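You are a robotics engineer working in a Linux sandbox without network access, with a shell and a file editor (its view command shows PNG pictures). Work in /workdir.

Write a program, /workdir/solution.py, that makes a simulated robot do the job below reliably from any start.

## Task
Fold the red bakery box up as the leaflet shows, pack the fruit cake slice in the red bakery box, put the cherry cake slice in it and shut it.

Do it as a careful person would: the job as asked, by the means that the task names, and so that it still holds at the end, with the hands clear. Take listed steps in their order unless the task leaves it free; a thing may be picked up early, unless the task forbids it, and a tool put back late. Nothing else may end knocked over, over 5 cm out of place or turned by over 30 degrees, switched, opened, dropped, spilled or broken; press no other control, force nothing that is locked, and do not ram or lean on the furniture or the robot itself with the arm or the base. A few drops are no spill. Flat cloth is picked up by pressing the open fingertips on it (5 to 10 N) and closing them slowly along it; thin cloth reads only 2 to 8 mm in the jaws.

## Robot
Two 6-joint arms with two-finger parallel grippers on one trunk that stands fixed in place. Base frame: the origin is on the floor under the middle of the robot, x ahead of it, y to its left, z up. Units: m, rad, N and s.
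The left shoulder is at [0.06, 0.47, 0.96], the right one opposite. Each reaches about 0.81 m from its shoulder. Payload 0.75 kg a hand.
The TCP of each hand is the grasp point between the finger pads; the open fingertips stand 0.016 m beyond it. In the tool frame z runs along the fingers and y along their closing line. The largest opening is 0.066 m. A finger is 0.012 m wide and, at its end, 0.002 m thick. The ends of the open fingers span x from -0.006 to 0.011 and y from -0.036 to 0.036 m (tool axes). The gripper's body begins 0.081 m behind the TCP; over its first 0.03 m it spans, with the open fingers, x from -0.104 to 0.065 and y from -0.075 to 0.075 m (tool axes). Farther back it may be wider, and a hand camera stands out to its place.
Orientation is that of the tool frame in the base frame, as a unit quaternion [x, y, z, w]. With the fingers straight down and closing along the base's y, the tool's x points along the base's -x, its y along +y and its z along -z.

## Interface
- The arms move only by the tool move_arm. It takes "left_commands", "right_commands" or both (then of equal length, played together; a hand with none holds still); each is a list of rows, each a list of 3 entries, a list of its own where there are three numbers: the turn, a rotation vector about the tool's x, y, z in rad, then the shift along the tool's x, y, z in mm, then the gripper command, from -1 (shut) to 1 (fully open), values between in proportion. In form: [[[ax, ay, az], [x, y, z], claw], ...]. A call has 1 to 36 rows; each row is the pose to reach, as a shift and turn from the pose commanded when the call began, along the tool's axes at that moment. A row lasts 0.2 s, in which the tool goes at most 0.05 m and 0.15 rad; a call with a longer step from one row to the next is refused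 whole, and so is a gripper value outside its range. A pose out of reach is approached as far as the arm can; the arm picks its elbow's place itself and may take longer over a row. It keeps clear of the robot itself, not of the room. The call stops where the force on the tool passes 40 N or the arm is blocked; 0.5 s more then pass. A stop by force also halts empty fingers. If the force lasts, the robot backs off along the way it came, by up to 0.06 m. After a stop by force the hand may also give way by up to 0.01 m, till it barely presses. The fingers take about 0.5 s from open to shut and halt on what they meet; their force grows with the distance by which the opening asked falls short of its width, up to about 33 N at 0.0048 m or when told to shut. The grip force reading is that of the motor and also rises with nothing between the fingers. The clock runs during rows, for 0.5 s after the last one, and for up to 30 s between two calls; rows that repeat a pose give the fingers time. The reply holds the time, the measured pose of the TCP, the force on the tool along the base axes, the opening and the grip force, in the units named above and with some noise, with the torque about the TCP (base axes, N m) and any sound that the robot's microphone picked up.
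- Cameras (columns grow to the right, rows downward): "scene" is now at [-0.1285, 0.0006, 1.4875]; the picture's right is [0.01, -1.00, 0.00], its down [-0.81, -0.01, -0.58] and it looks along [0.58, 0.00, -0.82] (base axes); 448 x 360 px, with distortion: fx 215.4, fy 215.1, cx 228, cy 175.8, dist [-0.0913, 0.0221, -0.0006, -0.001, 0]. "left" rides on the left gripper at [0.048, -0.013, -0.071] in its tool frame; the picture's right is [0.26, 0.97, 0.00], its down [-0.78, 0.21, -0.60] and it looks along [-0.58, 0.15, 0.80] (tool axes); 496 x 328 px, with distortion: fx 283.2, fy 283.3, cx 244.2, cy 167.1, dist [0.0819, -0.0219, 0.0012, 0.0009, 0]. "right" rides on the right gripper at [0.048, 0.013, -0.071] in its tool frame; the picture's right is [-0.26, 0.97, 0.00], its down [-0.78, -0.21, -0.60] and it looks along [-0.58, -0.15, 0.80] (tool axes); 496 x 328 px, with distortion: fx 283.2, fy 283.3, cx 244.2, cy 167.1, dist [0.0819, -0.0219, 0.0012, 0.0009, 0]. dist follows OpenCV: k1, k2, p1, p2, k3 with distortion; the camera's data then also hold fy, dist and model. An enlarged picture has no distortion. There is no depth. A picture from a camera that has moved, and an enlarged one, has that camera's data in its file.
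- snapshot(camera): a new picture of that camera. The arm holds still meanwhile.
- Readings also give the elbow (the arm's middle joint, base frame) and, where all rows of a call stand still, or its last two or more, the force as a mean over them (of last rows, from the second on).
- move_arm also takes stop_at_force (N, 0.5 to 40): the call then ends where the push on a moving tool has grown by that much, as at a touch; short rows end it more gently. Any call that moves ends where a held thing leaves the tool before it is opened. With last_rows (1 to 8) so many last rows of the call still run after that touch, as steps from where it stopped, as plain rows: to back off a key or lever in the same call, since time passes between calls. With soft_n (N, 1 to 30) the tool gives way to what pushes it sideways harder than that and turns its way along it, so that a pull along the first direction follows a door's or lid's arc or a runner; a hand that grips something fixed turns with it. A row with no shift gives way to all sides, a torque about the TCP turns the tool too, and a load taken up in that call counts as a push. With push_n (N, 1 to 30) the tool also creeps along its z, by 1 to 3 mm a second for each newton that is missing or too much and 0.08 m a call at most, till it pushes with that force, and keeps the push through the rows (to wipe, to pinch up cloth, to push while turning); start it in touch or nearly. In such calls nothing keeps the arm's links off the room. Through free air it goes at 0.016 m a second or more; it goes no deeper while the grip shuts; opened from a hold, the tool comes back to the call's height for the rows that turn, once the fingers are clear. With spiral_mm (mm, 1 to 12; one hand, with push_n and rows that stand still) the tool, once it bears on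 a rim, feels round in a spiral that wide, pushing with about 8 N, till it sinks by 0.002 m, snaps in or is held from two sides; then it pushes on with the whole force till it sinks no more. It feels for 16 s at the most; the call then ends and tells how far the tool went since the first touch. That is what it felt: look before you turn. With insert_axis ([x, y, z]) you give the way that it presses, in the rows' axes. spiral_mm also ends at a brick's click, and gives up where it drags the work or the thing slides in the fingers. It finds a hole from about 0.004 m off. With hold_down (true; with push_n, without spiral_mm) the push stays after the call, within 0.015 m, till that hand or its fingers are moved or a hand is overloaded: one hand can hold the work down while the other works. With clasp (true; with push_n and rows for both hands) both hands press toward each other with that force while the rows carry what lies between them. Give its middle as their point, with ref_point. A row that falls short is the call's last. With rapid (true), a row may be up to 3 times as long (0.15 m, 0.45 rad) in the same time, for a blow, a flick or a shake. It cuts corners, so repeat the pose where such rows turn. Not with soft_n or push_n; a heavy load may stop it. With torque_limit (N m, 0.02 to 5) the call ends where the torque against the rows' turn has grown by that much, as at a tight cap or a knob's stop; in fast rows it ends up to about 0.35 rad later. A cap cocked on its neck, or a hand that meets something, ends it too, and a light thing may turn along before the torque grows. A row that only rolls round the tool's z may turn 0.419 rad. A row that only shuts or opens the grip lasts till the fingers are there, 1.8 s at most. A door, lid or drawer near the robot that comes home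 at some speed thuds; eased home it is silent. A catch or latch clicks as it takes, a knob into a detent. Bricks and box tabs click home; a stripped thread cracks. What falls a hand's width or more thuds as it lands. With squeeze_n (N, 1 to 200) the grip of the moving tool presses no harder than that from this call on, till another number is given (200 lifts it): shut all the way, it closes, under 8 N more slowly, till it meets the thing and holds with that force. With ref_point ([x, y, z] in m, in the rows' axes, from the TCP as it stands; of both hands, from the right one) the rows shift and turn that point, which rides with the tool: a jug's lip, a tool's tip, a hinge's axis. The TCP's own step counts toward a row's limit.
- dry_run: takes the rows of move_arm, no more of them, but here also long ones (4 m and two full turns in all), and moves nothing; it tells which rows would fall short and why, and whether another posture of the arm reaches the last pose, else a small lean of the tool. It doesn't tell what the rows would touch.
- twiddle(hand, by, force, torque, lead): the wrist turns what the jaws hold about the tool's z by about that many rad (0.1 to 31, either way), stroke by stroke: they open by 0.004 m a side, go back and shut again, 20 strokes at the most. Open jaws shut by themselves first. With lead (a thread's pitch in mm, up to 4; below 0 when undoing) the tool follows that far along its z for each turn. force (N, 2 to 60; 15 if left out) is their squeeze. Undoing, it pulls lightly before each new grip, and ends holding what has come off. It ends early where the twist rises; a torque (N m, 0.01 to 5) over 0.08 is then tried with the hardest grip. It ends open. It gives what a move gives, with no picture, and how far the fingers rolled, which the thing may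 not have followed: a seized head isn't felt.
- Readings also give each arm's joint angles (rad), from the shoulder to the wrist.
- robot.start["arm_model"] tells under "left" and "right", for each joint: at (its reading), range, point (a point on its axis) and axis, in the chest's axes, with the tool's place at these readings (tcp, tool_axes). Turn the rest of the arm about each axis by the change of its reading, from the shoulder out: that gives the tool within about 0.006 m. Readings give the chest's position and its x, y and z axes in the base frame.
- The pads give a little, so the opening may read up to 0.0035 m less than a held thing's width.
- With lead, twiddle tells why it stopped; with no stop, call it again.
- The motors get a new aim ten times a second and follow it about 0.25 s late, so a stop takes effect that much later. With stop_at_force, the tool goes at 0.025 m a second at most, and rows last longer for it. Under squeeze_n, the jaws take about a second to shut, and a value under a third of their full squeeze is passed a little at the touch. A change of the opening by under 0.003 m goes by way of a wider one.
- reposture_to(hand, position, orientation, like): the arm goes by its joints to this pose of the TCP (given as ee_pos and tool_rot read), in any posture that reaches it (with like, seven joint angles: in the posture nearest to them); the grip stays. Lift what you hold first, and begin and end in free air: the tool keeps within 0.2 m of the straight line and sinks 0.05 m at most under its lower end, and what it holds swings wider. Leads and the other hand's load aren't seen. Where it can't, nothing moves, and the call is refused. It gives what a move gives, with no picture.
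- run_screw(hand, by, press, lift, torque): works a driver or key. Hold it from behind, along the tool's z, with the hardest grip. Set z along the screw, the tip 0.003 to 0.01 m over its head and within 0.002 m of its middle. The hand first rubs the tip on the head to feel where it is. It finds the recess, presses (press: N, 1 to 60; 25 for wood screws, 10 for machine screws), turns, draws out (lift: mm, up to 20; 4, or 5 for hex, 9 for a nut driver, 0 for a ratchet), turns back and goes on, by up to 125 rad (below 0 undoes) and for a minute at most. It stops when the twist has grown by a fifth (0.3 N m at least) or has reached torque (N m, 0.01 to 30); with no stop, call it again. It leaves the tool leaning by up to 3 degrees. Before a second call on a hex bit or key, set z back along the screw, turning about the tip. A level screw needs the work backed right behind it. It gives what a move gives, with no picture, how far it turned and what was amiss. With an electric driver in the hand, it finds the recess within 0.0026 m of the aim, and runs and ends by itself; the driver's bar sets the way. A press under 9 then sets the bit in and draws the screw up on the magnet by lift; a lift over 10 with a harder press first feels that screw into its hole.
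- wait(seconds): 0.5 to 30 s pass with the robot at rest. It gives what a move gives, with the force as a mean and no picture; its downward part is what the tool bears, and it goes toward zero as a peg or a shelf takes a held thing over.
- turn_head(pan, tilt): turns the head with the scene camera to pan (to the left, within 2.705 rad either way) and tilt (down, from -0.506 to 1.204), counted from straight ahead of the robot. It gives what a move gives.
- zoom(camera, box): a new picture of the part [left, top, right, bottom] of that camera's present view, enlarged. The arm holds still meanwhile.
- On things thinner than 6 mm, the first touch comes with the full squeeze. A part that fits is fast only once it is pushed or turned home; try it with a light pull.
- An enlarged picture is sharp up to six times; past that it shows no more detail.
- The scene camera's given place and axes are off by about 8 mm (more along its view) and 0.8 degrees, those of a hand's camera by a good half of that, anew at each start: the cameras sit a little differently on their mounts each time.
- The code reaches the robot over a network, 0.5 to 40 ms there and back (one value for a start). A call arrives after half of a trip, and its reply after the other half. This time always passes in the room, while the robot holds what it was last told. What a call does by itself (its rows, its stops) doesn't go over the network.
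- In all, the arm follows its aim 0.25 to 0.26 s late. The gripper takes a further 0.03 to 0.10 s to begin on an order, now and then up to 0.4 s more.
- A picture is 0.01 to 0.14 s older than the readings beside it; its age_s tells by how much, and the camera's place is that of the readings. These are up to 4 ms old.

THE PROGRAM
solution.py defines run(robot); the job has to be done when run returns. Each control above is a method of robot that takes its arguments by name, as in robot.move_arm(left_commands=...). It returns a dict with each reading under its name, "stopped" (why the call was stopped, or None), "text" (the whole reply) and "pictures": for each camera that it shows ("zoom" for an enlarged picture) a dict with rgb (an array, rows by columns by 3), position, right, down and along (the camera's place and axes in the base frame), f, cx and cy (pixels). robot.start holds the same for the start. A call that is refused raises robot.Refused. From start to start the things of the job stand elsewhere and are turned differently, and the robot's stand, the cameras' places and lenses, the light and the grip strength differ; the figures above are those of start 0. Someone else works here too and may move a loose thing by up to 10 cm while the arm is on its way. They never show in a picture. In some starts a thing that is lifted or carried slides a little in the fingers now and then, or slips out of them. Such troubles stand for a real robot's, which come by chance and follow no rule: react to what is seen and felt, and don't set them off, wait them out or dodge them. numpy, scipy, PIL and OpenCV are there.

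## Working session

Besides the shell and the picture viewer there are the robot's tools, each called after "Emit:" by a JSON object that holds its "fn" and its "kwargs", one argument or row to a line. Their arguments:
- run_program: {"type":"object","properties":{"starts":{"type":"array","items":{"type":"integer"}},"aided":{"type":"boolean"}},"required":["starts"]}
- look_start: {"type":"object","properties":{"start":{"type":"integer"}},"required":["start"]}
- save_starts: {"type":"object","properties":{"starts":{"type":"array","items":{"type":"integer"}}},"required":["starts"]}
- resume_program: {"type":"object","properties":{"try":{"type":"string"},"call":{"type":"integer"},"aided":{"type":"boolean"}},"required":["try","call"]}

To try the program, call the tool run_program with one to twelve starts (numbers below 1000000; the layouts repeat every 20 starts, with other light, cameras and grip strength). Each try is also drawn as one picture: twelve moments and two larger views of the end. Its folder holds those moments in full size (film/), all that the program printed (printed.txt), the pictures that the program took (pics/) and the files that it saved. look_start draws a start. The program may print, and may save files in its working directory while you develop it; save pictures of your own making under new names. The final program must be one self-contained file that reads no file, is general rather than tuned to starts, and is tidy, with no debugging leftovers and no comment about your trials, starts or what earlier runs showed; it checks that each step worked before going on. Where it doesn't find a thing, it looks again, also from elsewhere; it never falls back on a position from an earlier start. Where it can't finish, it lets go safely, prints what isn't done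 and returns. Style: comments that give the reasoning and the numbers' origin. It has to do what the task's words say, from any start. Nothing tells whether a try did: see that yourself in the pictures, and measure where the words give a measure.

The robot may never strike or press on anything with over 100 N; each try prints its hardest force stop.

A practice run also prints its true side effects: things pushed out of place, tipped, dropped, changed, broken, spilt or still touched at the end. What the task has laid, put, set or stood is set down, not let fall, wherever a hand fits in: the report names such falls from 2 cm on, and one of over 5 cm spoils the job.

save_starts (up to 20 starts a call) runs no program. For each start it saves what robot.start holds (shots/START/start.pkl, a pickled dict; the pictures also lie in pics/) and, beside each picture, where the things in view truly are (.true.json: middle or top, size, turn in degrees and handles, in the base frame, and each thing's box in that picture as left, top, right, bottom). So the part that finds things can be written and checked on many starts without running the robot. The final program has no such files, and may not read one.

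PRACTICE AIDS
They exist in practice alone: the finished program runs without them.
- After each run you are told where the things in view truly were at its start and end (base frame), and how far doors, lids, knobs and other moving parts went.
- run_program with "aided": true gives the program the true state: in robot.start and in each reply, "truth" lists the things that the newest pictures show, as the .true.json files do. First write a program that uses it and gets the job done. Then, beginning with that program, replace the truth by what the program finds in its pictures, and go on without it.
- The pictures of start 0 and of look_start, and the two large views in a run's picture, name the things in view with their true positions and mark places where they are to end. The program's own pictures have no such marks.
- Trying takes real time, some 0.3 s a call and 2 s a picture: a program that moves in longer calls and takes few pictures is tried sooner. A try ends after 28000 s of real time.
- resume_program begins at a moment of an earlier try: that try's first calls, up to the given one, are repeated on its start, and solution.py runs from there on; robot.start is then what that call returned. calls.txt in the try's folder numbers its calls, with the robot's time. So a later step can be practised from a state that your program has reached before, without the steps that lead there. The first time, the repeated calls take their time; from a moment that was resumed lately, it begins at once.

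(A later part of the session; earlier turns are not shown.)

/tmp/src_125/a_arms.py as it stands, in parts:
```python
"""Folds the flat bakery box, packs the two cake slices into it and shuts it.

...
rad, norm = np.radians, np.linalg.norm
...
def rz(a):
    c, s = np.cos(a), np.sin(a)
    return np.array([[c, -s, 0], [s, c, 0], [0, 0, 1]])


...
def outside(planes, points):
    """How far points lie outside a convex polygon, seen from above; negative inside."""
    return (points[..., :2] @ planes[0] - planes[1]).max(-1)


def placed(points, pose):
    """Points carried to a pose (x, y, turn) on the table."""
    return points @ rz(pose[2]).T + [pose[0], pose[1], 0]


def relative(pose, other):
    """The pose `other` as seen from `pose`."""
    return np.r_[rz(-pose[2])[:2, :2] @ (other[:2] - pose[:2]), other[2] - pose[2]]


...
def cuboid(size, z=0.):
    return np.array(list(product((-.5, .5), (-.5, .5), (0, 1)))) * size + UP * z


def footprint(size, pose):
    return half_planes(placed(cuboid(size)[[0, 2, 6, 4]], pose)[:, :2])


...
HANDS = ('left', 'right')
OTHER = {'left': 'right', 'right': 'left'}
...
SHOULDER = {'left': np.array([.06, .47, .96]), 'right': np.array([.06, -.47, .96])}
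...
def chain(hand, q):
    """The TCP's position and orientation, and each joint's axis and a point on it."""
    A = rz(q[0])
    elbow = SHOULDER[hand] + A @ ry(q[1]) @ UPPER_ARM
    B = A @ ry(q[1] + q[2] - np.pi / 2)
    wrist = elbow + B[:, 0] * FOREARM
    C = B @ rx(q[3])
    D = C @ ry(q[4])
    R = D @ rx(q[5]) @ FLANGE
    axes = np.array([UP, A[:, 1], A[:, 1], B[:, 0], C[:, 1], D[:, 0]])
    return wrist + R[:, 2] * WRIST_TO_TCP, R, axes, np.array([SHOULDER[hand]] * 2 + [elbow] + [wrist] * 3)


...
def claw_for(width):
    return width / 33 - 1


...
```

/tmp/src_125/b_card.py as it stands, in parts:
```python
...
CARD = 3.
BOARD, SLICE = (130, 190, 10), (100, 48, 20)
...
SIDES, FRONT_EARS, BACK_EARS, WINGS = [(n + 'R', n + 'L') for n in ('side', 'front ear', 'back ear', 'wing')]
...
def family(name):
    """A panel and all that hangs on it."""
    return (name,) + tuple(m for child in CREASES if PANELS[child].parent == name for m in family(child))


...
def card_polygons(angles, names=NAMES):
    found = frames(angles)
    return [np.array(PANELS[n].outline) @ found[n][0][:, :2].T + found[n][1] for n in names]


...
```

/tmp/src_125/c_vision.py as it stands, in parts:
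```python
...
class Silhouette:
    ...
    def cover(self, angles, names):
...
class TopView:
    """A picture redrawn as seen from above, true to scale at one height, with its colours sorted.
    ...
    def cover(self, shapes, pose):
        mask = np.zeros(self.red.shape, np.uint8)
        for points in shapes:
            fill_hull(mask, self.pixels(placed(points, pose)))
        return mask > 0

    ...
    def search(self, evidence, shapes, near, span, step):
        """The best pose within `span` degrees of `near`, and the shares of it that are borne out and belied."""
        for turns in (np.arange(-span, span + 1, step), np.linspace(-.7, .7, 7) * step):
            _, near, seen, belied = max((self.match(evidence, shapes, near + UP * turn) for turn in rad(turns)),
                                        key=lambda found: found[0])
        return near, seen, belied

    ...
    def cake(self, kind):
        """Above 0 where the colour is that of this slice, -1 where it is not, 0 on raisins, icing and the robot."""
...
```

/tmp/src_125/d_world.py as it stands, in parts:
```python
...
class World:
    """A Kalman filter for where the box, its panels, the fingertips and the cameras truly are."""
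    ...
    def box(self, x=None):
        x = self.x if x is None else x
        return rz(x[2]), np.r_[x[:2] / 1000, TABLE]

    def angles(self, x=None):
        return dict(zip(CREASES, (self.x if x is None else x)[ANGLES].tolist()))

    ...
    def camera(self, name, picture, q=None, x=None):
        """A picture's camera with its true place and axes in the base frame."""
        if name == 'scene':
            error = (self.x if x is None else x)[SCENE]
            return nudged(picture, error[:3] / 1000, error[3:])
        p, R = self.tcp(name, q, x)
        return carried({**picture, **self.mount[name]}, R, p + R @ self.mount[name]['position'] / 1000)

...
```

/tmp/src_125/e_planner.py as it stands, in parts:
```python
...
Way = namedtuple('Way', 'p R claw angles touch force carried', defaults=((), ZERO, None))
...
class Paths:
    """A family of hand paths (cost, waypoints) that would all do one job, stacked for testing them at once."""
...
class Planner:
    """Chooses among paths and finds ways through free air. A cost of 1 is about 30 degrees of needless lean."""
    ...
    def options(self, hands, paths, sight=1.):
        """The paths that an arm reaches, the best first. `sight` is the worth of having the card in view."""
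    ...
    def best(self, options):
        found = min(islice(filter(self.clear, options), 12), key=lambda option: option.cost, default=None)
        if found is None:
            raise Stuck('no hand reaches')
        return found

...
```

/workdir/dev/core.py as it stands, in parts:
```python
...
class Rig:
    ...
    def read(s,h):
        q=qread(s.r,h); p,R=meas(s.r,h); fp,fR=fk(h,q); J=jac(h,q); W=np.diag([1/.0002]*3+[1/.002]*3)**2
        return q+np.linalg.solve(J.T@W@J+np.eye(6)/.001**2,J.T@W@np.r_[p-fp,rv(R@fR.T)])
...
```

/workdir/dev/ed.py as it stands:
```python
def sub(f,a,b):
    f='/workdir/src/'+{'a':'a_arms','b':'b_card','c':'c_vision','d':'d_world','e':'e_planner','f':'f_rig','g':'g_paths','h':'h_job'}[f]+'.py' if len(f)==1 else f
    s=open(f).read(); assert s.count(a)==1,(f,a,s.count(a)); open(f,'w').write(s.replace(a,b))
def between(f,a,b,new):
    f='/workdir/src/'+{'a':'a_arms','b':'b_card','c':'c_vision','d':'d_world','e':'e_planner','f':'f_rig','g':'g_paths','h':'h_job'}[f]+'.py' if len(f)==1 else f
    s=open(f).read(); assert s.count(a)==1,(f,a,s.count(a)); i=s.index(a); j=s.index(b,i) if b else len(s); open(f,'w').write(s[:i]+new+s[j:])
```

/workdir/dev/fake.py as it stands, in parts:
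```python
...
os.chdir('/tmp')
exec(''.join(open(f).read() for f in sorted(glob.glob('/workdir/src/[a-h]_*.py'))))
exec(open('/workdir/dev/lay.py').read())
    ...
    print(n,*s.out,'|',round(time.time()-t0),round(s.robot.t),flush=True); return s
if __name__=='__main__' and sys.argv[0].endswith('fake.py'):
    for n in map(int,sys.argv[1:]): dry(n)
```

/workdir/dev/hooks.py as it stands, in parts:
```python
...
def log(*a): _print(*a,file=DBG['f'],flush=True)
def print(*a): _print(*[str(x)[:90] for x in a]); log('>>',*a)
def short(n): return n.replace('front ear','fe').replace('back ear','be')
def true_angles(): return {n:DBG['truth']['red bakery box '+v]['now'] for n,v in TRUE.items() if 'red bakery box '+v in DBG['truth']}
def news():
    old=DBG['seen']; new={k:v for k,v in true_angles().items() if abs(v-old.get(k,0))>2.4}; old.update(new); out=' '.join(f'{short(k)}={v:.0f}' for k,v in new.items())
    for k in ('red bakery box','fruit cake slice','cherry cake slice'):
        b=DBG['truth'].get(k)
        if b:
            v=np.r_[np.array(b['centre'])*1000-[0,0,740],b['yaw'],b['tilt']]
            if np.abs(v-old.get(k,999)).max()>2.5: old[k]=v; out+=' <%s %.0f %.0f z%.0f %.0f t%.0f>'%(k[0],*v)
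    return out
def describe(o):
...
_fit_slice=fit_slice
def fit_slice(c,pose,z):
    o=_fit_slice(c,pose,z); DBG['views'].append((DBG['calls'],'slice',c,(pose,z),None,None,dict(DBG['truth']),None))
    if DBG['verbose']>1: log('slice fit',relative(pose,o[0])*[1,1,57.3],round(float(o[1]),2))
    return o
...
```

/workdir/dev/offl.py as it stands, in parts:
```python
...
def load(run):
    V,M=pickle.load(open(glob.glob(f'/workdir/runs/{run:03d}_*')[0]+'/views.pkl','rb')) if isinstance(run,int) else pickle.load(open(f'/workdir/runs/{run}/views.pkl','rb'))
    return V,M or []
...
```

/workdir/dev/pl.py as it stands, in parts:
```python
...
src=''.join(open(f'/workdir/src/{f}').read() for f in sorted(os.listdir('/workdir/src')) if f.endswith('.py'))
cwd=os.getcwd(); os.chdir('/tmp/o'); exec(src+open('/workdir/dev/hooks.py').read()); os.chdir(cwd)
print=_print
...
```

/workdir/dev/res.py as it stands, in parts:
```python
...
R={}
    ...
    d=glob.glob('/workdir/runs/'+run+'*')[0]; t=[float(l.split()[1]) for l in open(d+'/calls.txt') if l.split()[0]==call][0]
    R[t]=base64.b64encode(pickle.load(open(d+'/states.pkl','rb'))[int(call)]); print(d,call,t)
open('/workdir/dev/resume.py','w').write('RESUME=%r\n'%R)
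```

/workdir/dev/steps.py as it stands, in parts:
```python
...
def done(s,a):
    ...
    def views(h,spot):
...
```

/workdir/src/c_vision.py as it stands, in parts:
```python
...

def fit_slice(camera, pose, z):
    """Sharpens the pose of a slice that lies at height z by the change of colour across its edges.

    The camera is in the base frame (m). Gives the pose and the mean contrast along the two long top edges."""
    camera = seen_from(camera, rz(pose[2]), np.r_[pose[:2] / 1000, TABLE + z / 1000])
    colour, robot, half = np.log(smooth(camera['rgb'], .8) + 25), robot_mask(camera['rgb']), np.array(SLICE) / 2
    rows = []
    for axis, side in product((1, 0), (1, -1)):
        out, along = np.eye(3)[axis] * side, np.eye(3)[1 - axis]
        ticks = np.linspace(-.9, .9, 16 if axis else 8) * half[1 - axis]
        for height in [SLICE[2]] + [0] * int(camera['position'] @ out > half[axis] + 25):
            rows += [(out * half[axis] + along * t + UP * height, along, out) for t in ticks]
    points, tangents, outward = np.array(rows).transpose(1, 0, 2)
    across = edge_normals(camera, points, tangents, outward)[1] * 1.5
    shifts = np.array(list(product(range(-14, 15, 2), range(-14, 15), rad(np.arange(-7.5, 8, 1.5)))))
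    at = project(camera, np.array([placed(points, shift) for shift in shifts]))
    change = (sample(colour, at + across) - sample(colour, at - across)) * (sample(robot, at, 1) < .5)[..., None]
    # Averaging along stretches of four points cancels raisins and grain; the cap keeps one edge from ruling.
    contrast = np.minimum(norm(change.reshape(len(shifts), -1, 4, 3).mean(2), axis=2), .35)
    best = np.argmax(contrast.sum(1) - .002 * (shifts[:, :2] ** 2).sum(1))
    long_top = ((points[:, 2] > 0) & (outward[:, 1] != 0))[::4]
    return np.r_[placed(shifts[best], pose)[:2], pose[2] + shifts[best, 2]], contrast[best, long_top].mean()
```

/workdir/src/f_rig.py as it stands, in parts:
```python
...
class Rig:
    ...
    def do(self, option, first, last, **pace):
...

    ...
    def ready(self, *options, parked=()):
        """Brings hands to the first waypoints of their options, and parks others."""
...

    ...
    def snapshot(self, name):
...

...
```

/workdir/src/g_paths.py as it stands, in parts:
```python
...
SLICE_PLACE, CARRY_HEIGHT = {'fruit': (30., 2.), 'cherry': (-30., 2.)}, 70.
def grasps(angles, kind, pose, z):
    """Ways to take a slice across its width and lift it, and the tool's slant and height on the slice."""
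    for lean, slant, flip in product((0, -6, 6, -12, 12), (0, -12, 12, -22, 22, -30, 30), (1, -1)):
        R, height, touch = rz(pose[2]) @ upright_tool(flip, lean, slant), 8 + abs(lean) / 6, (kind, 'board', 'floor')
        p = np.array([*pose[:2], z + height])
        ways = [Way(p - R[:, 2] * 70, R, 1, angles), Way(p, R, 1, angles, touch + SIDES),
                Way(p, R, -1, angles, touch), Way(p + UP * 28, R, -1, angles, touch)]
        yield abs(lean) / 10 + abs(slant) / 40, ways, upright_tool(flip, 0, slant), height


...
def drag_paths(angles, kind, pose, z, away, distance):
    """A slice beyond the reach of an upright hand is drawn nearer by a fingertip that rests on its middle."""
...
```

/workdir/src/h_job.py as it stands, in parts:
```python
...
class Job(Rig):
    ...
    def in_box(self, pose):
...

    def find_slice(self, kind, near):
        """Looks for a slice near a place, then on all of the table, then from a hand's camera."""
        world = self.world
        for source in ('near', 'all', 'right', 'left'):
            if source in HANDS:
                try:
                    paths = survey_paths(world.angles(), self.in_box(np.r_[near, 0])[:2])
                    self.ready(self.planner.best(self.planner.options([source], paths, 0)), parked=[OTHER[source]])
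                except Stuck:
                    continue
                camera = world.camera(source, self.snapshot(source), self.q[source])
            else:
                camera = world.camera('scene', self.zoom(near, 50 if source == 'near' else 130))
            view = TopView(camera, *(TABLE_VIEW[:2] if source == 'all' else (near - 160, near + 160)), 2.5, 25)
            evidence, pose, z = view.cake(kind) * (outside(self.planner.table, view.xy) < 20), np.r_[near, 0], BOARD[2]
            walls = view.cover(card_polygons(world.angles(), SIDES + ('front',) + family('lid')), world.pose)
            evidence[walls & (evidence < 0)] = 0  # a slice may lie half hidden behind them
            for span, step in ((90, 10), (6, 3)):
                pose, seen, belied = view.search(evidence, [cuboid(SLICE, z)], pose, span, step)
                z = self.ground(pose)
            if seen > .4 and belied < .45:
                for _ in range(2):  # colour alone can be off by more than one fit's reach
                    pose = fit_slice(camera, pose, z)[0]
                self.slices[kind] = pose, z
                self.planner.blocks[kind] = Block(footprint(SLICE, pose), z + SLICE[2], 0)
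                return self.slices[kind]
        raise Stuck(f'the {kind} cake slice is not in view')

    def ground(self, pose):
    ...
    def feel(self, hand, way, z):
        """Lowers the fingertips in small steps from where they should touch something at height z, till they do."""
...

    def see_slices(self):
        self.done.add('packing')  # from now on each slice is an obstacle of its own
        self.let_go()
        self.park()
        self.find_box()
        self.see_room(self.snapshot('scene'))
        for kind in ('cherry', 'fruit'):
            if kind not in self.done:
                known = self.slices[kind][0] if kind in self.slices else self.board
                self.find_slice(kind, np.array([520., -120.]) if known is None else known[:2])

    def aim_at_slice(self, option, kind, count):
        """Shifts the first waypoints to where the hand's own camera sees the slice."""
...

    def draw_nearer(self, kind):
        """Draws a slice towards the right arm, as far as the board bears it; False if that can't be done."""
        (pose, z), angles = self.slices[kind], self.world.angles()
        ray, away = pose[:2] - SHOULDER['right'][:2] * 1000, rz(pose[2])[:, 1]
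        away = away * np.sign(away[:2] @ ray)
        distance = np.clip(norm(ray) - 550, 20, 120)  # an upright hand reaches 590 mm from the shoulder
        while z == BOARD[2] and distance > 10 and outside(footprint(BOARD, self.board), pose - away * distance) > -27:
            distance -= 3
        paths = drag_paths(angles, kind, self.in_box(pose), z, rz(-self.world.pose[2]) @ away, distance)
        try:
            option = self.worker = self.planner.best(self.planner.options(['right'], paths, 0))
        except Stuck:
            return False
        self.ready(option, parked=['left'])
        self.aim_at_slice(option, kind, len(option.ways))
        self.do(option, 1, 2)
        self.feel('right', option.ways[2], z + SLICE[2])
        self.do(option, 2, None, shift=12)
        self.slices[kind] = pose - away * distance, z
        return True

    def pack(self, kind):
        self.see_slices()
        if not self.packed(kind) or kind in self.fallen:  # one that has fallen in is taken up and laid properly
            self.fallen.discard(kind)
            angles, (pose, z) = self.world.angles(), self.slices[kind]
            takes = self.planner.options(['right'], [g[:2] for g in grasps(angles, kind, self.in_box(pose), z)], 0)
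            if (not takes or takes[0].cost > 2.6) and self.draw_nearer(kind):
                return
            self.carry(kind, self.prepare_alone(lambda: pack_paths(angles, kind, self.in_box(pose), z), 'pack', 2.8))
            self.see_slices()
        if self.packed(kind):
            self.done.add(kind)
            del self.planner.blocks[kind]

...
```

```bash
cd /workdir; grep -n -A8 "^SHUT_FINGERS\|^def finger\|^FINGER" src/a_arms.py src/e_planner.py | cut -c1-170 | head -40; cat > /tmp/e3.py <<'EOF'
exec(open('/workdir/dev/ed.py').read())
sub('h','''            evidence[walls & (evidence < 0)] = 0  # a slice may lie half hidden behind them
''','''            evidence[walls & (evidence < 0)] = 0  # a slice may lie half hidden behind them
            if kind == 'cherry' and 'fruit' in self.done:  # the fruit cake's marzipan is just as yellow
                taken = view.cover([cuboid(SLICE, CARD)], self.slices['fruit'][0])
                evidence[taken] = (evidence[taken] > 0) - 1.
''')
EOF
python /tmp/e3.py; cat > /tmp/st2.py <<'EOF'
import pickle,sys,numpy as np,cv2,glob
from multiprocessing import Pool
src=''.join(open(f).read() for f in sorted(glob.glob((sys.argv[1] if len(sys.argv)>1 else '/workdir/src')+'/[a-h]_*.py'))); exec(src)
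def one(d):
    try: views,_=pickle.load(open(d+'/views.pkl','rb')); st=pickle.load(open(d+'/states.pkl','rb'))
    except Exception: return
    out=[]; last=None
    for v in views:
        if v[1]!='slice' or v[0]==last or 'red bakery box' not in v[6]: continue
        last=v[0]; tr=v[6]; c=v[2]
        if c['position'][2]<1.3: continue
        P=lambda k:np.r_[np.array(tr[k]['centre'][:2])*1000,rad(tr[k]['yaw'])]
        if tr['cherry cake slice']['centre'][2]>.757: continue
        D=pickle.loads(st[min(k for k in st if k>=v[0])])
        s=Job.__new__(Job); s.world=World(); s.world.__dict__.update(D['w']); s.planner=Planner(s.world); s.planner.table=D['table']; s.board=D['board']; s.slices=dict(D['slices']); s.done=D['done']-{'cherry'}
        s.zoom=lambda *a:None; s.world.camera=lambda *a:c; box=P('red bakery box'); r=''
        for k,x in (('cherry',-30),('fruit',30)):
            try: o=s.find_slice(k,placed(np.array([x,2,0.]),s.world.pose)[:2])[0]
            except Exception as e: r+=' ERR '+str(e)[:30]; continue
            e=relative(s.world.pose,o); t=relative(box,P(k+' cake slice')); w=lambda p:np.abs(placed(cuboid(SLICE),p))[:,0].max()
            r+=f' {k[0]}{t[0]:.0f}{e[0]-t[0]:+.0f} o{w(t):.0f}{w(e)-w(t):+.0f}'
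        out.append(r)
    return d[14:].replace('_start','/')+' '+' |'.join(out)
if __name__=='__main__':
    for r in Pool(4).map(one,sorted(glob.glob('/workdir/runs/119_*')+glob.glob('/workdir/runs/125_*')+glob.glob('/workdir/runs/11[01]_*'))):
        if r: print(r)
EOF
OMP_NUM_THREADS=1 timeout 500 python /tmp/st2.py
```

```text
src/a_arms.py:235:SHUT_FINGERS = np.array([(x, side * y, -u) for u in range(0, 64, 2) for side in (1, -1)
src/a_arms.py-236-                         for x in (5 + .2 * u, -5 - .35 * u) for y in (.1 * u, 1.85 + .42 * u)])
src/a_arms.py-237-
src/a_arms.py-238-
src/a_arms.py-239-@lru_cache(None)
src/a_arms.py-240-def hand_spheres(width):
src/a_arms.py-241-    """The hand as spheres about the fingertips; those of the fingers come first."""
src/a_arms.py-242-    fingers = []
src/a_arms.py-243-    for side, u in product((1, -1), (1.5, 6, 12, 20, 30, 42, 55, 68)):
--
src/a_arms.py:250:FINGER_SPHERES = len(hand_spheres(0)) - len(GRIPPER_BODY)
src/a_arms.py-251-
src/a_arms.py-252-
110/100  c-31+1 o55-0 f36-0 o65-0
110/101  c-29-2 o53+3 f36-7 o63-8
110/103  c-32+0 o56+1 f31-2 o57-2
110/104  c-31-0 o55+1 f34-2 o60-4
110/106 
110/111  c-30-1 o54+1 f33-1 o58-1
110/69  c-30+1 o56-1 f32-1 o58-2
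110/74  c-29-0 o53+1 f33-2 o58-3
110/82 
110/88  c-32+1 o57-0 f33-1 o59+0
110/92  c-33-3 o57+4 f30-3 o55-3
110/95  c-31+1 o55-1 f30-3 o55-3
111/104  c-33-2 o57+2 f30-2 o56-2
111/106  c-32+0 o56+0 f33-3 o59-5
111/107  c-31+0 o55+2 f36-1 o63-1
111/109  c-31+1 o55-1 f32-1 o58-2
111/110  c-32-1 o57+2 f33-2 o58-3
111/112  c-32-1 o56+1 f31-3 o57-4
111/113  c-33+4 o57-3 f31-2 o56-2
111/116  c-33-4 o58+4 f29-3 o53-2
111/118  c-31+1 o55-1 f31-1 o56-0
111/69  c-31+0 o56+1 f31-1 o57-3
111/74  c-33+4 o58-5 f31-1 o56-0
111/82  c-29-0 o54+0 f37-1 o64-1
119/1005  c-32+4 o57-5 f31-2 o56-3
119/1016  c-32+0 o57-1 f29-3 o54-3
119/1019  c-32-0 o56+3 f31-0 o56+1
119/1027  c-31-1 o56+1 f34-4 o61-6
119/11  c-32+0 o56+1 f30-0 o55-1 | c-32+0 o56+1 f30-0 o55-1 | c-27+0 o52+1 f39-4 o63-3
119/134  c-30+3 o56-3 f29-1 o53-1
119/138  c-33+1 o58-1 f33-5 o58-6
119/148  c-32+0 o56+3 f29-1 o54+1 | c-32+0 o56+2 f29-1 o54+1 | c-29-2 o54+2 f36-4 o62-5
125/2001  c-30-0 o55+1 f33-2 o57-2
125/2003  c-31+0 o55+1 f30-1 o55-2
125/2005  c-31+2 o56+1 f28-1 o53-1
125/2008  c-32+4 o57-4 f30-3 o55-4
125/2010  c-31+0 o55-0 f32-2 o57-3
125/2012  c-32-5 o57+5 f30-1 o55-1
125/2014  c-34+13 o59-13 f28-0 o52+1 | c-34+13 o59-13 f28-0 o52+1 | c-29-0 o53+1 f39-3 o64-3
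125/2016  c-32+4 o56+1 f29-0 o55-1
125/2018  c-31+2 o56-2 f35-6 o62-6
125/2019  c-30+12 o54-11 f32-1 o57+0 | c-30+12 o54-11 f32-1 o57+0 | c-26-4 o51+4 f37-5 o63-5
125/2028  c-33+3 o57-2 f33-3 o60-4
125/2038  c-31+0 o55+1 f35-3 o59-3
```

```bash
cd /workdir; cat > /tmp/st3.py <<'EOF'
import pickle,sys,numpy as np,cv2,glob
src=''.join(open(f).read() for f in sorted(glob.glob('/workdir/src/[a-h]_*.py'))); exec(src)
ims=[]
_fs=fit_slice
def fit_slice(c,p,z):
    o=_fs(c,p,z); print('  fit',(relative(W.pose,p)*[1,1,57.3]).round(),(relative(W.pose,o[0])*[1,1,57.3]).round(),round(float(o[1]),2)); return o
_se=TopView.search
def se(self,ev,shapes,near,span,step):
    o=_se(self,ev,shapes,near,span,step)
    if span==6:
        im=(np.dstack([ev<0,ev>0,self.cover(shapes,o[0])])*255*np.dstack([-ev,ev,ev*0+.7])).clip(0,255).astype(np.uint8); print(o[1:])
        ims.append(cv2.resize(np.hstack([im,(self.rgb*150).clip(0,255).astype(np.uint8)]),None,fx=3,fy=3,interpolation=0))
    return o
TopView.search=se
for d,call in (('125_start2014',544),('125_start2019',533)):
    d='/workdir/runs/'+d; views,_=pickle.load(open(d+'/views.pkl','rb')); st=pickle.load(open(d+'/states.pkl','rb'))
    v=[v for v in views if v[1]=='slice' and v[0]==call][0]; c=v[2]
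    D=pickle.loads(st[min(k for k in st if k>=v[0])])
    s=Job.__new__(Job); W=s.world=World(); s.world.__dict__.update(D['w']); s.planner=Planner(s.world); s.planner.table=D['table']; s.board=D['board']; s.slices=dict(D['slices']); s.done=D['done']-{'cherry'}
    s.zoom=lambda *a:None; s.world.camera=lambda *a:c
    s.find_slice('cherry',placed(np.array([-30,2,0.]),s.world.pose)[:2])
cv2.imwrite('/workdir/pics/m.png',np.vstack(ims)[...,::-1])
EOF
python /tmp/st3.py; sed -n '/^class TopView/,/    def search/p' src/c_vision.py
```

```text
(np.float64(0.5306122448979592), np.float64(0.34207968901846453))
  fit [-12.   0. -90.] [-21.  -4. -90.] 0.25
  fit [-21.  -4. -90.] [-21.  -4. -90.] 0.25
(np.float64(0.6313229571984436), np.float64(0.11284046692607004))
  fit [-35.  -1. -91.] [-30.   1. -91.] 0.35
  fit [-30.   1. -91.] [-18.   1. -89.] 0.25
class TopView:
    """A picture redrawn as seen from above, true to scale at one height, with its colours sorted.

    Columns run along the base's x and rows along its y. Colours are taken relative to the grey table, which
    removes exposure and colour cast. `hue` is about 0.06 on the card, 0.33 on the fruit cake, 0.54 on the board
    and 0.8 on the cherry cake."""

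    def __init__(self, camera, low, high, scale, z=0.):
        self.low, self.scale, self.z = np.array(low, float), scale, z
        self.eye = (camera['position'] - UP * TABLE) * 1000
        self.xy = np.stack(np.meshgrid(*[np.arange(a, b, scale) for a, b in zip(low, high)]), -1)
        points = np.dstack([self.xy / 1000, np.full(self.xy.shape[:2], TABLE + z / 1000)])
        rgb = sample(smooth(camera['rgb'], .6), project(camera, points), 0) + 1
        x_at_trunk = self.eye[0] + (self.xy[..., 0] - self.eye[0]) * (self.eye[2] - TRUNK_Z) / (self.eye[2] - z)
        rgb[(x_at_trunk < TRUNK_X + 6) | ((points - camera['position']) @ camera['along'] < .02)] = 1
        top = rgb.max(2)
        if top.max() <= 15:
            raise Stuck('the table is not in view')
        cast = np.where(top > 15, top / rgb.min(2), np.inf)
        grey = cast < max(1.35, 1.15 * np.percentile(cast[top > 15], 10))  # in warm light nothing is quite grey
        self.rgb = rgb / np.median(rgb[grey & (top > .7 * np.percentile(top[grey], 75))], 0)
        r, g, b = self.rgb.transpose(2, 0, 1)
        self.level = self.rgb.max(2)
        self.tint = 1 - self.rgb.min(2) / self.level
        self.hue = (g - b) / np.maximum(r - b, .02)
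        self.red = (self.tint > .33) & (self.hue < .24) & (r > g) & (self.level > .25)
        self.dark = (self.level < .62) & (self.tint < .25)
        self.warm = (self.tint > .25) & (self.hue > .24)
        self.card = self.red * 1. - ~(self.red | self.dark | self.warm)  # robot and cake may hide card

    def pixels(self, points):
        spread = (self.eye[2] - self.z) / (self.eye[2] - points[:, 2:])
        return (self.eye[:2] + (points[:, :2] - self.eye[:2]) * spread - self.low) / self.scale

    def cover(self, shapes, pose):
        mask = np.zeros(self.red.shape, np.uint8)
        for points in shapes:
            fill_hull(mask, self.pixels(placed(points, pose)))
        return mask > 0

    def grown(self, mask, *steps):
        """A mask grown (or, below 0, shrunk) by these distances in turn."""
        for mm in steps:
            mask = (cv2.dilate if mm > 0 else cv2.erode)(mask.astype(np.uint8), disc(abs(mm) / self.scale)) > 0
        return mask

    def match(self, evidence, shapes, near):
        """The place where convex shapes, turned as in `near`, cover most evidence and have least around them."""
        corners = [self.pixels(placed(points, near)) for points in shapes]
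        margin = 12 / self.scale + 2
        low = np.floor(np.vstack(corners).min(0) - margin)
        w, h = (np.vstack(corners).max(0) - low + margin + 1).astype(int)
        template = np.zeros((h, w), np.uint8)
        for pixels in corners:
            fill_hull(template, pixels - low)
        ring = self.grown(template, 12) & (template == 0)
        weights = (template - ring * min(1.5, template.sum() / ring.sum())).astype(np.float32)
        padded = np.pad(evidence.astype(np.float32), [(h // 2,) * 2, (w // 2,) * 2])
        _, score, _, (i, j) = cv2.minMaxLoc(cv2.matchTemplate(padded, weights, cv2.TM_CCORR))
        shrink = (self.eye[2] - np.vstack(shapes)[:, 2].mean()) / (self.eye[2] - self.z)
        pose = np.r_[near[:2] + ([i - w // 2, j - h // 2] - low) * self.scale * shrink, near[2]]
        under = padded[j:j + h, i:i + w][template > 0]
        return score, pose, (under > 0).mean(), (under < 0).mean()

    def search(self, evidence, shapes, near, span, step):
```

View /workdir/pics/m.png

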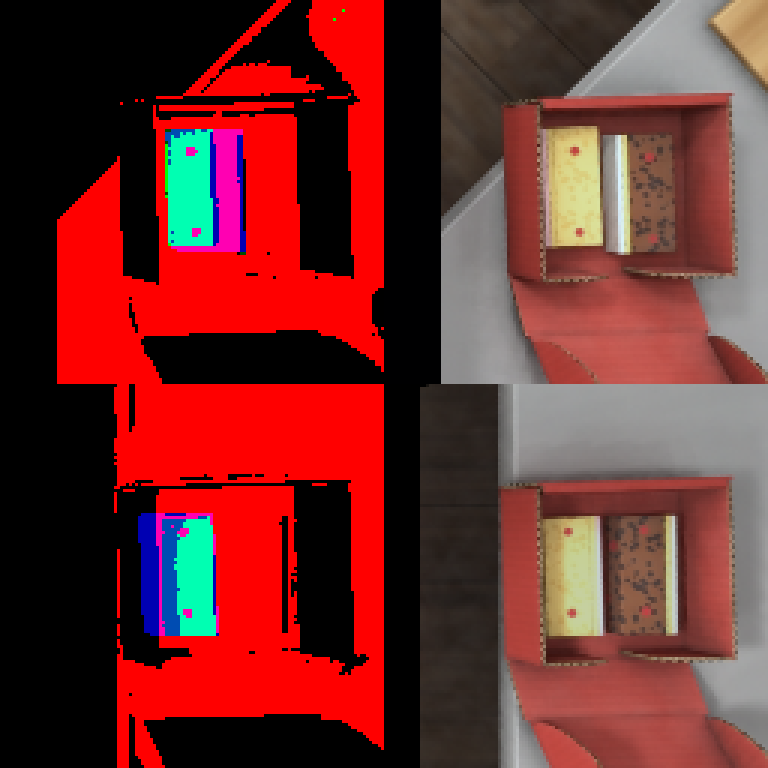

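```bash
cd /workdir; grep -n -A4 "^def cuboid" src/*.py; cat > /tmp/e4.py <<'EOF'
exec(open('/workdir/dev/ed.py').read())
between('h','''            evidence, pose, z = view.cake(kind)''','''            if seen > .4 and belied < .45:''','''            evidence, pose = view.cake(kind) * (outside(self.planner.table, view.xy) < 20), np.r_[near, 0]
            walls = view.cover(card_polygons(world.angles(), SIDES + ('front',) + family('lid')), world.pose)
            evidence[walls & (evidence < 0)] = 0  # a slice may lie half hidden behind them
            if kind == 'cherry' and 'fruit' in self.done:  # the fruit cake's marzipan is just as yellow
                taken = view.cover([cuboid(SLICE, CARD)], self.slices['fruit'][0])
                evidence[taken] = (evidence[taken] > 0) - 1.
            z = self.ground(pose)
            for span, step in ((90, 10), (6, 3)):
                shape = cuboid((*SLICE[:2], 0), z + SLICE[2]) if z == CARD else cuboid(SLICE, z)  # what the box shows
                pose, seen, belied = view.search(evidence, [shape], pose, span, step)
                z = self.ground(pose)
''')
sub('c','''        for height in [SLICE[2]] + [0] * int(camera['position'] @ out > half[axis] + 25):
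''','''        foot_shows = z != CARD and camera['position'] @ out > half[axis] + 25  # in the box, the walls hide it
        for height in [SLICE[2]] + [0] * int(foot_shows):
''')
EOF
python /tmp/e4.py; OMP_NUM_THREADS=1 timeout 500 python /tmp/st2.py | awk '{printf "%s;", $0} NR%2==0{print ""}'
```

```text
src/a_arms.py:121:def cuboid(size, z=0.):
src/a_arms.py-122-    return np.array(list(product((-.5, .5), (-.5, .5), (0, 1)))) * size + UP * z
src/a_arms.py-123-
src/a_arms.py-124-
src/a_arms.py-125-def footprint(size, pose):
110/100  c-31+1 o55-1 f36-1 o65-2;110/101  c-29-1 o53+2 f36-3 o63-4;
110/103  c-32+0 o56+1 f31+1 o57+1;110/104  c-31-0 o55+1 f34-3 o60-4;
110/106 ;110/111  c-30-0 o54+1 f33-2 o58-2;
110/69  c-30+0 o56-0 f32-1 o58+1;110/74  c-29-2 o53+2 f33-3 o58-3;
110/82 ;110/88  c-32-0 o57-0 f33-1 o59+1;
110/92  c-33-0 o57+0 f30-15 o55-12;110/95  c-31-1 o55+1 f30-13 o55-12;
111/104  c-33-2 o57+3 f30-2 o56-3;111/106  c-32-0 o56+1 f33-3 o59-4;
111/107  c-31+0 o55+0 f36-1 o63-3;111/109  c-31+1 o55-1 f32-1 o58-2;
111/110  c-32-1 o57+1 f33-3 o58-3;111/112  c-32-2 o56+3 f31-19 o57-21;
111/113  c-33-1 o57+1 f31-3 o56-4;111/116  c-33-2 o58+4 f29-2 o53-2;
111/118  c-31+1 o55-1 f31-1 o56+0;111/69  c-31+0 o56+0 f31-0 o57-1;
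111/74  c-33-0 o58+1 f31-1 o56-2;111/82  c-29-1 o54+1 f37-1 o64-1;
119/1005  c-32-0 o57-0 f31-2 o56-3;119/1016  c-32-0 o57+1 f29-2 o54-3;
119/1019  c-32-1 o56+3 f31+0 o56+0;119/1027  c-31-1 o56+2 f34-0 o61-1;
119/11  c-32+0 o56-0 f30+0 o55+0 | c-32+0 o56-0 f30-0 o55-1 | c-27-0 o52+2 f39-4 o63-3;119/134  c-30-1 o56+1 f29-1 o53-0;
119/138  c-33+0 o58-1 f33-0 o58+1;119/148  c-32-0 o56+2 f29-1 o54+1 | c-32-0 o56+1 f29-1 o54-0 | c-29-1 o54+0 f36-3 o62-4;
125/2001  c-30-0 o55+0 f33-1 o57-1;125/2003  c-31-1 o55+1 f30-12 o55-13;
125/2005  c-31-1 o56+2 f28-2 o53-2;125/2008  c-32+2 o57+2 f30-8 o55-9;
125/2010  c-31-1 o55+2 f32-2 o57-2;125/2012  c-32+0 o57-0 f30+1 o55+2;
125/2014  c-34+2 o59-2 f28-0 o52-0 | c-34+2 o59-2 f28-0 o52+0 | c-29-1 o53+1 f39-4 o64-4;125/2016  c-32+1 o56-1 f29-1 o55-1;
125/2018  c-31+1 o56-1 f35-2 o62-3;125/2019  c-30+0 o54+0 f32-9 o57-10 | c-30+0 o54+0 f32-1 o57-1 | c-26-4 o51+3 f37-14 o63-15;
125/2028  c-33+1 o57+2 f33-2 o60-4;125/2038  c-31-0 o55+1 f35-2 o59-2;
```

```bash
cd /workdir; cat > /tmp/e5.py <<'EOF'
exec(open('/workdir/dev/ed.py').read())
between('h','''            z = self.ground(pose)
            for span, step in ((90, 10), (6, 3)):''','''                self.slices[kind] = pose, z
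''','''            z = self.ground(pose)
            for span, step in ((90, 10), (6, 3)):
                whole = z != CARD or self.in_box(pose)[0] > 0  # behind the near wall, only its top shows
                shape = cuboid(SLICE, z) if whole else cuboid((*SLICE[:2], 0), z + SLICE[2])
                pose, seen, belied = view.search(evidence, [shape], pose, span, step)
                z = self.ground(pose)
            if seen > .4 and belied < .45:
                for _ in range(2):  # colour alone can be off by more than one fit's reach
                    pose = fit_slice(camera, pose, z, whole)[0]
''')
sub('c','''        foot_shows = z != CARD and camera['position'] @ out > half[axis] + 25  # in the box, the walls hide it
        for height in [SLICE[2]] + [0] * int(foot_shows):
''','''        for height in [SLICE[2]] + [0] * int(whole and camera['position'] @ out > half[axis] + 25):
''')
sub('c','def fit_slice(camera, pose, z):','def fit_slice(camera, pose, z, whole=True):')
sub('c','''by the change of colour across its edges.
''','''by the change of colour across its edges, or its top's.
''')
sub('/workdir/dev/hooks.py','''def fit_slice(c,pose,z):
    o=_fit_slice(c,pose,z)''','''def fit_slice(c,pose,z,*a):
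    o=_fit_slice(c,pose,z,*a)''')
EOF
python /tmp/e5.py; OMP_NUM_THREADS=1 timeout 500 python /tmp/st2.py | awk '{printf "%s;", $0} NR%2==0{print ""}'; sed -n '/    def options/,/    def best/p' src/e_planner.py
```

```text
110/100  c-31+1 o55-1 f36-0 o65-0;110/101  c-29-1 o53+2 f36-7 o63-8;
110/103  c-32+0 o56+1 f31-3 o57-2;110/104  c-31-0 o55+1 f34-2 o60-4;
110/106 ;110/111  c-30-0 o54+1 f33-1 o58-0;
110/69  c-30+0 o56-0 f32-1 o58-2;110/74  c-29-2 o53+2 f33-3 o58-2;
110/82 ;110/88  c-32-0 o57-0 f33-1 o59+0;
110/92  c-33-0 o57+0 f30-3 o55-3;110/95  c-31-1 o55+1 f30-3 o55-4;
111/104  c-33-2 o57+3 f30-2 o56-3;111/106  c-32-0 o56+1 f33-3 o59-5;
111/107  c-31+0 o55+0 f36-1 o63-1;111/109  c-31+1 o55-1 f32-1 o58-2;
111/110  c-32-1 o57+1 f33-2 o58-3;111/112  c-32-2 o56+3 f31-3 o57-3;
111/113  c-33-1 o57+1 f31-3 o56-4;111/116  c-33-2 o58+4 f29-2 o53-1;
111/118  c-31+1 o55-1 f31-1 o56-0;111/69  c-31+0 o56+0 f31-1 o57-3;
111/74  c-33-0 o58+1 f31-1 o56-1;111/82  c-29-1 o54+1 f37+0 o64-0;
119/1005  c-32-0 o57-0 f31-2 o56-2;119/1016  c-32-0 o57+1 f29-2 o54-2;
119/1019  c-32-1 o56+3 f31-0 o56+1;119/1027  c-31-1 o56+2 f34-4 o61-7;
119/11  c-32+0 o56-0 f30+0 o55+1 | c-32+0 o56-0 f30-1 o55-0 | c-27-0 o52+2 f39-4 o63-3;119/134  c-30-1 o56+1 f29-1 o53-0;
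119/138  c-33+0 o58-1 f33-0 o58+1;119/148  c-32-0 o56+2 f29-1 o54+2 | c-32-0 o56+1 f29-0 o54+1 | c-29-1 o54+0 f36-4 o62-5;
125/2001  c-30-0 o55+0 f33-2 o57-2;125/2003  c-31-1 o55+1 f30-2 o55-2;
125/2005  c-31-1 o56+2 f28-1 o53-2;125/2008  c-32+2 o57+2 f30-3 o55-4;
125/2010  c-31-1 o55+2 f32-2 o57-3;125/2012  c-32+0 o57-0 f30-0 o55+1;
125/2014  c-34+2 o59-2 f28-0 o52-0 | c-34+2 o59-2 f28-0 o52-0 | c-29-1 o53+1 f39-3 o64-3;125/2016  c-32+1 o56-1 f29-0 o55-2;
125/2018  c-31+1 o56-1 f35-6 o62-6;125/2019  c-30+0 o54+0 f32-1 o57+0 | c-30+0 o54+0 f32-1 o57+0 | c-26-4 o51+3 f37-5 o63-5;
125/2028  c-33+1 o57+2 f33-3 o60-4;125/2038  c-31-0 o55+1 f35-4 o59-3;
    def options(self, hands, paths, sight=1.):
        """The paths that an arm reaches, the best first. `sight` is the worth of having the card in view."""
        found, rim = [], outline(self.world.angles())[::4]
        # A margin from the stops, from the stretched elbow and from the straight wrist, where the arm is unsteady.
        low = np.maximum(Q_LOW + .12, [-9, -9, .5, -2.3, .25, -9])
        high = np.minimum(Q_HIGH - [.12, .06, .12, .12, .12, .12], [9, 9, 9, 2.3, 9, 9])
        for (group, P, R), hand in product((paths if isinstance(paths, Paths) else Paths(paths)).groups, hands):
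            Q, mount = self.world.rough_joints(hand, P, R), self.world.mount[hand]
            reached = ((Q > low) & (Q < high)).all((1, 2)) & (np.abs(np.diff(Q, axis=1)).max((1, 2)) < 2.2)
            costs = (np.array([cost for cost, _ in group]) + 4 * np.maximum(0, .85 - Q[..., 2].min(1))
                     + 6 * np.maximum(0, Q[..., 1].max(1) - 1.08) + 3 * np.maximum(0, .6 - Q[..., 4].min(1))
                     + np.abs(Q[..., 3::2]).max(1) @ [.3, .12])
            for tried in self.failed:  # what has just failed gives way to something a little different
                if tried.hand == hand:
                    costs += .35 * ((norm(P[:, 1] - tried.ways[1].p, axis=1) < 12)
                                    & (norm(R[:, 1] - tried.ways[1].R, axis=(1, 2)) < .15))
            for i in np.flatnonzero(reached):
                if sight:
                    x, y, z = (((rim - P[i, 1]) @ R[i, 1] + TIP - mount['position']) @ axes_of(mount)).T
                    seen = (z > 30) & (np.abs(x) < .8 * z) & (y > -.55 * z) & (y < .25 * z)
                    costs[i] += 2 * sight * np.exp(-np.minimum(1, 150 / z[seen]).sum() / 10)
                rough = ROUGH_HAND[:, :3] @ R[i].transpose(0, 2, 1) + P[i][:, None]
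                found.append(Option(costs[i], hand, group[i][1], Q[i], rough))
        return sorted(found, key=lambda option: option.cost)

    def clear(self, option):
        """Whether an option keeps clear of the room and the box. A narrow passage adds to its cost."""
        if option.spheres is None:
            option.spheres = []
            for way, q in zip(option.ways[::-1], option.joints[::-1]):
                spheres = self.spheres(option.hand, q, way.claw, (way.p, way.R))
                option.spheres.insert(0, spheres)
                option.gap = min(option.gap, *self.gaps(spheres, way.angles, way.touch, way.carried).values())
                if option.gap < 3:
                    break
            option.cost += .25 * max(0, 14 - option.gap)
        return option.gap >= 3

    def best(self, options):
```

```bash
cd /workdir; cat > /tmp/e6.py <<'EOF'
exec(open('/workdir/dev/ed.py').read())
sub('h','pose = fit_slice(camera, pose, z, whole)[0]','pose = fit_slice(camera, pose, z)[0]')
sub('c','''        for height in [SLICE[2]] + [0] * int(whole and camera['position'] @ out > half[axis] + 25):
''','''        foot_shows = z != CARD and camera['position'] @ out > half[axis] + 25  # in the box it is mostly hidden
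        for height in [SLICE[2]] + [0] * int(foot_shows):
''')
sub('c','def fit_slice(camera, pose, z, whole=True):','def fit_slice(camera, pose, z):')
sub('c','''by the change of colour across its edges, or its top's.
''','''by the change of colour across its edges.
''')
EOF
python /tmp/e6.py; OMP_NUM_THREADS=1 timeout 500 python /tmp/st2.py | grep -o -E "f[0-9]+[+-][0-9]+" | sort | tr '\n' ' '
```

```text
f28-0 f28-0 f28-2 f29-0 f29-1 f29-1 f29-1 f29-2 f29-3 f30+0 f30+1 f30-1 f30-1 f30-1 f30-2 f30-2 f30-8 f31-0 f31-0 f31-0 f31-1 f31-15 f31-2 f31-2 f31-20 f32-1 f32-1 f32-1 f32-10 f32-2 f33-0 f33-1 f33-1 f33-2 f33-2 f33-2 f33-3 f33-3 f34-1 f34-2 f35-18 f35-3 f36-0 f36-2 f36-3 f36-3 f37-1 f37-14 f39-4 f39-4 
```

```bash
cd /workdir; cat > /tmp/e7.py <<'EOF'
exec(open('/workdir/dev/ed.py').read())
sub('h','pose = fit_slice(camera, pose, z)[0]','pose = fit_slice(camera, pose, z, whole)[0]')
sub('c','''        foot_shows = z != CARD and camera['position'] @ out > half[axis] + 25  # in the box it is mostly hidden
        for height in [SLICE[2]] + [0] * int(foot_shows):
''','''        for height in [SLICE[2]] + [0] * int(whole and camera['position'] @ out > half[axis] + 25):
''')
sub('c','def fit_slice(camera, pose, z):','def fit_slice(camera, pose, z, whole=True):')
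sub('c','''    The camera is in the base frame (m). Gives the pose and the mean contrast along the two long top edges."""''','''    The camera is in the base frame (m). Unless it sees the slice `whole`, only the top's edges count. Gives the pose
    and the mean contrast along the two long top edges."""''')
between('h','    def draw_nearer(self, kind):','    def pack(self, kind):','''    def drag(self, kind, away, distance, hands):
        """Draws a slice back from the direction `away`; False if none of these hands can."""
        pose, z = self.slices[kind]
        paths = drag_paths(self.world.angles(), kind, self.in_box(pose), z, rz(-self.world.pose[2]) @ away, distance)
        try:
            option = self.worker = self.planner.best(self.planner.options(hands, Paths(paths), 0))
        except Stuck:
            return False
        self.ready(option, parked=[OTHER[option.hand]])
        self.aim_at_slice(option, kind, len(option.ways))
        self.do(option, 1, 2)
        self.feel(option.hand, option.ways[2], z + SLICE[2])
        self.do(option, 2, None, shift=12)
        self.slices[kind] = pose - away * distance, z
        return True

    def draw_nearer(self, kind):
        """Draws a slice towards the right arm, as far as the board bears it; False if that can't be done."""
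        pose, z = self.slices[kind]
        ray, away = pose[:2] - SHOULDER['right'][:2] * 1000, rz(pose[2])[:, 1]
        away = away * np.sign(away[:2] @ ray)
        distance = np.clip(norm(ray) - 550, 20, 120)  # an upright hand reaches 590 mm from the shoulder
        while z == BOARD[2] and distance > 10 and outside(footprint(BOARD, self.board), pose - away * distance) > -27:
            distance -= 3
        return self.drag(kind, away, distance, ['right'])

    def make_room(self):
        """A wing would come down on a slice that has been pushed out to 38 mm from the middle of the box."""
        self.see_slices(SLICE_PLACE)
        for kind in SLICE_PLACE:
            x = self.in_box(self.slices[kind][0])[0]
            if abs(x) > 33 and self.drag(kind, rz(self.world.pose[2])[:, 0] * np.sign(x), abs(x) - 26, HANDS):
                return
        self.done.add('room')

''')
sub('h','''    def see_slices(self):
''','''    def see_slices(self, also=()):
''')
sub('h','''            if kind not in self.done:
                known''','''            if kind not in self.done or kind in also:
                known''')
sub('g','''        ways = [Way(p - R[:, 2] * 70, R, 1, angles), Way(p, R, 1, angles, touch + SIDES),
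''','''        claw = claw_for(SLICE[1] + 9) if z == CARD else 1  # in the box there is little room beside it
        ways = [Way(p - R[:, 2] * 70, R, claw, angles), Way(p, R, claw, angles, touch + SIDES),
''')
EOF
python /tmp/e7.py; sed -n '/^class Paths/,/^class Planner/p' src/e_planner.py; sed -n '/    def gaps/,/    def room/p' src/e_planner.py | head -40
cat > dev/e_room.py <<'EOF'
LIMIT=3000
def test(s):
    for i in range(3):
        s.make_room(); s.snapshot('scene'); log('room',s.done&{'room'},news(),s.worker and describe(s.worker))
        if 'room' in s.done: break
EOF
python dev/res.py 125_start2014 560;  sh dev/build.sh dev/resume.py dev/e_room.py
```

```text
class Paths:
    """A family of hand paths (cost, waypoints) that would all do one job, stacked for testing them at once."""

    def __init__(self, paths):
        groups = {}
        for path in paths:
            groups.setdefault(len(path[1]), []).append(path)
        self.groups = [(group, np.array([[w.p for w in ways] for _, ways in group]),
                        np.array([[w.R for w in ways] for _, ways in group])) for group in groups.values()]


class Option:
    """A path that one arm reaches."""

    def __init__(self, cost, hand, ways, joints, rough):
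        self.cost, self.hand, self.ways, self.joints, self.rough = cost, hand, ways, joints, rough
        self.spheres, self.gap = None, np.inf


def apart(first, second):
    return (cdist(first[:, :3], second[:, :3]) - first[:, 3:] - second[:, 3]).min()


def crowding(gap):
    return .12 * np.maximum(0, 25 - gap)


class Planner:
    def gaps(self, spheres, angles, touch=(), carried_to=None):
        """An arm's clearance from each thing. The fingers are allowed a little closer than the rest."""
        n, centres, r = FINGER_SPHERES, spheres[:, :3], spheres[:, 3]
        base, low = placed(centres, self.world.pose), centres[:, 2] - r
        trunk = np.hypot(np.maximum(base[:, 0] - TRUNK_X, 0), np.maximum(base[:, 2] - TRUNK_Z, 0)) - r
        found = {'trunk': trunk.min() - 12, 'table': low[n:].min()}
        if 'table' not in touch:
            found['table'] = min(found['table'], low[:n].min() + 6)
        elif centres[:n, 2].min() < 10:
            found['table edge'] = -outside(self.table, base[:n][centres[:n, 2] < 10]).max() - 5
        for name in self.blocks:
            found[name] = (self.distance(name, base) - r)[n if name in touch else 0:].min()
        if carried_to is not None:
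            centres = (centres - [*carried_to[:2], 0]) @ rz(carried_to[2])
        for name, (R, t) in frames(angles).items():
            if R[2, 2] < .9999 or t[2] > 2:  # a panel that lies flat counts as table
                local = (centres - t) @ R
                gap = np.hypot(np.maximum(outside(RIMS[name], local), 0), local[:, 2]) - CARD / 2 - r
                found[name] = gap[n:].min() if name in touch else min(gap[n:].min(), gap[:n].min() + 3)
        return found

    def options(self, hands, paths, sight=1.):
        """The paths that an arm reaches, the best first. `sight` is the worth of having the card in view."""
        found, rim = [], outline(self.world.angles())[::4]
        # A margin from the stops, from the stretched elbow and from the straight wrist, where the arm is unsteady.
        low = np.maximum(Q_LOW + .12, [-9, -9, .5, -2.3, .25, -9])
        high = np.minimum(Q_HIGH - [.12, .06, .12, .12, .12, .12], [9, 9, 9, 2.3, 9, 9])
        for (group, P, R), hand in product((paths if isinstance(paths, Paths) else Paths(paths)).groups, hands):
            Q, mount = self.world.rough_joints(hand, P, R), self.world.mount[hand]
            reached = ((Q > low) & (Q < high)).all((1, 2)) & (np.abs(np.diff(Q, axis=1)).max((1, 2)) < 2.2)
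            costs = (np.array([cost for cost, _ in group]) + 4 * np.maximum(0, .85 - Q[..., 2].min(1))
                     + 6 * np.maximum(0, Q[..., 1].max(1) - 1.08) + 3 * np.maximum(0, .6 - Q[..., 4].min(1))
                     + np.abs(Q[..., 3::2]).max(1) @ [.3, .12])
            for tried in self.failed:  # what has just failed gives way to something a little different
                if tried.hand == hand:
                    costs += .35 * ((norm(P[:, 1] - tried.ways[1].p, axis=1) < 12)
                                    & (norm(R[:, 1] - tried.ways[1].R, axis=(1, 2)) < .15))
            for i in np.flatnonzero(reached):
                if sight:
                    x, y, z = (((rim - P[i, 1]) @ R[i, 1] + TIP - mount['position']) @ axes_of(mount)).T
/workdir/runs/125_start2014 560 736.2
```

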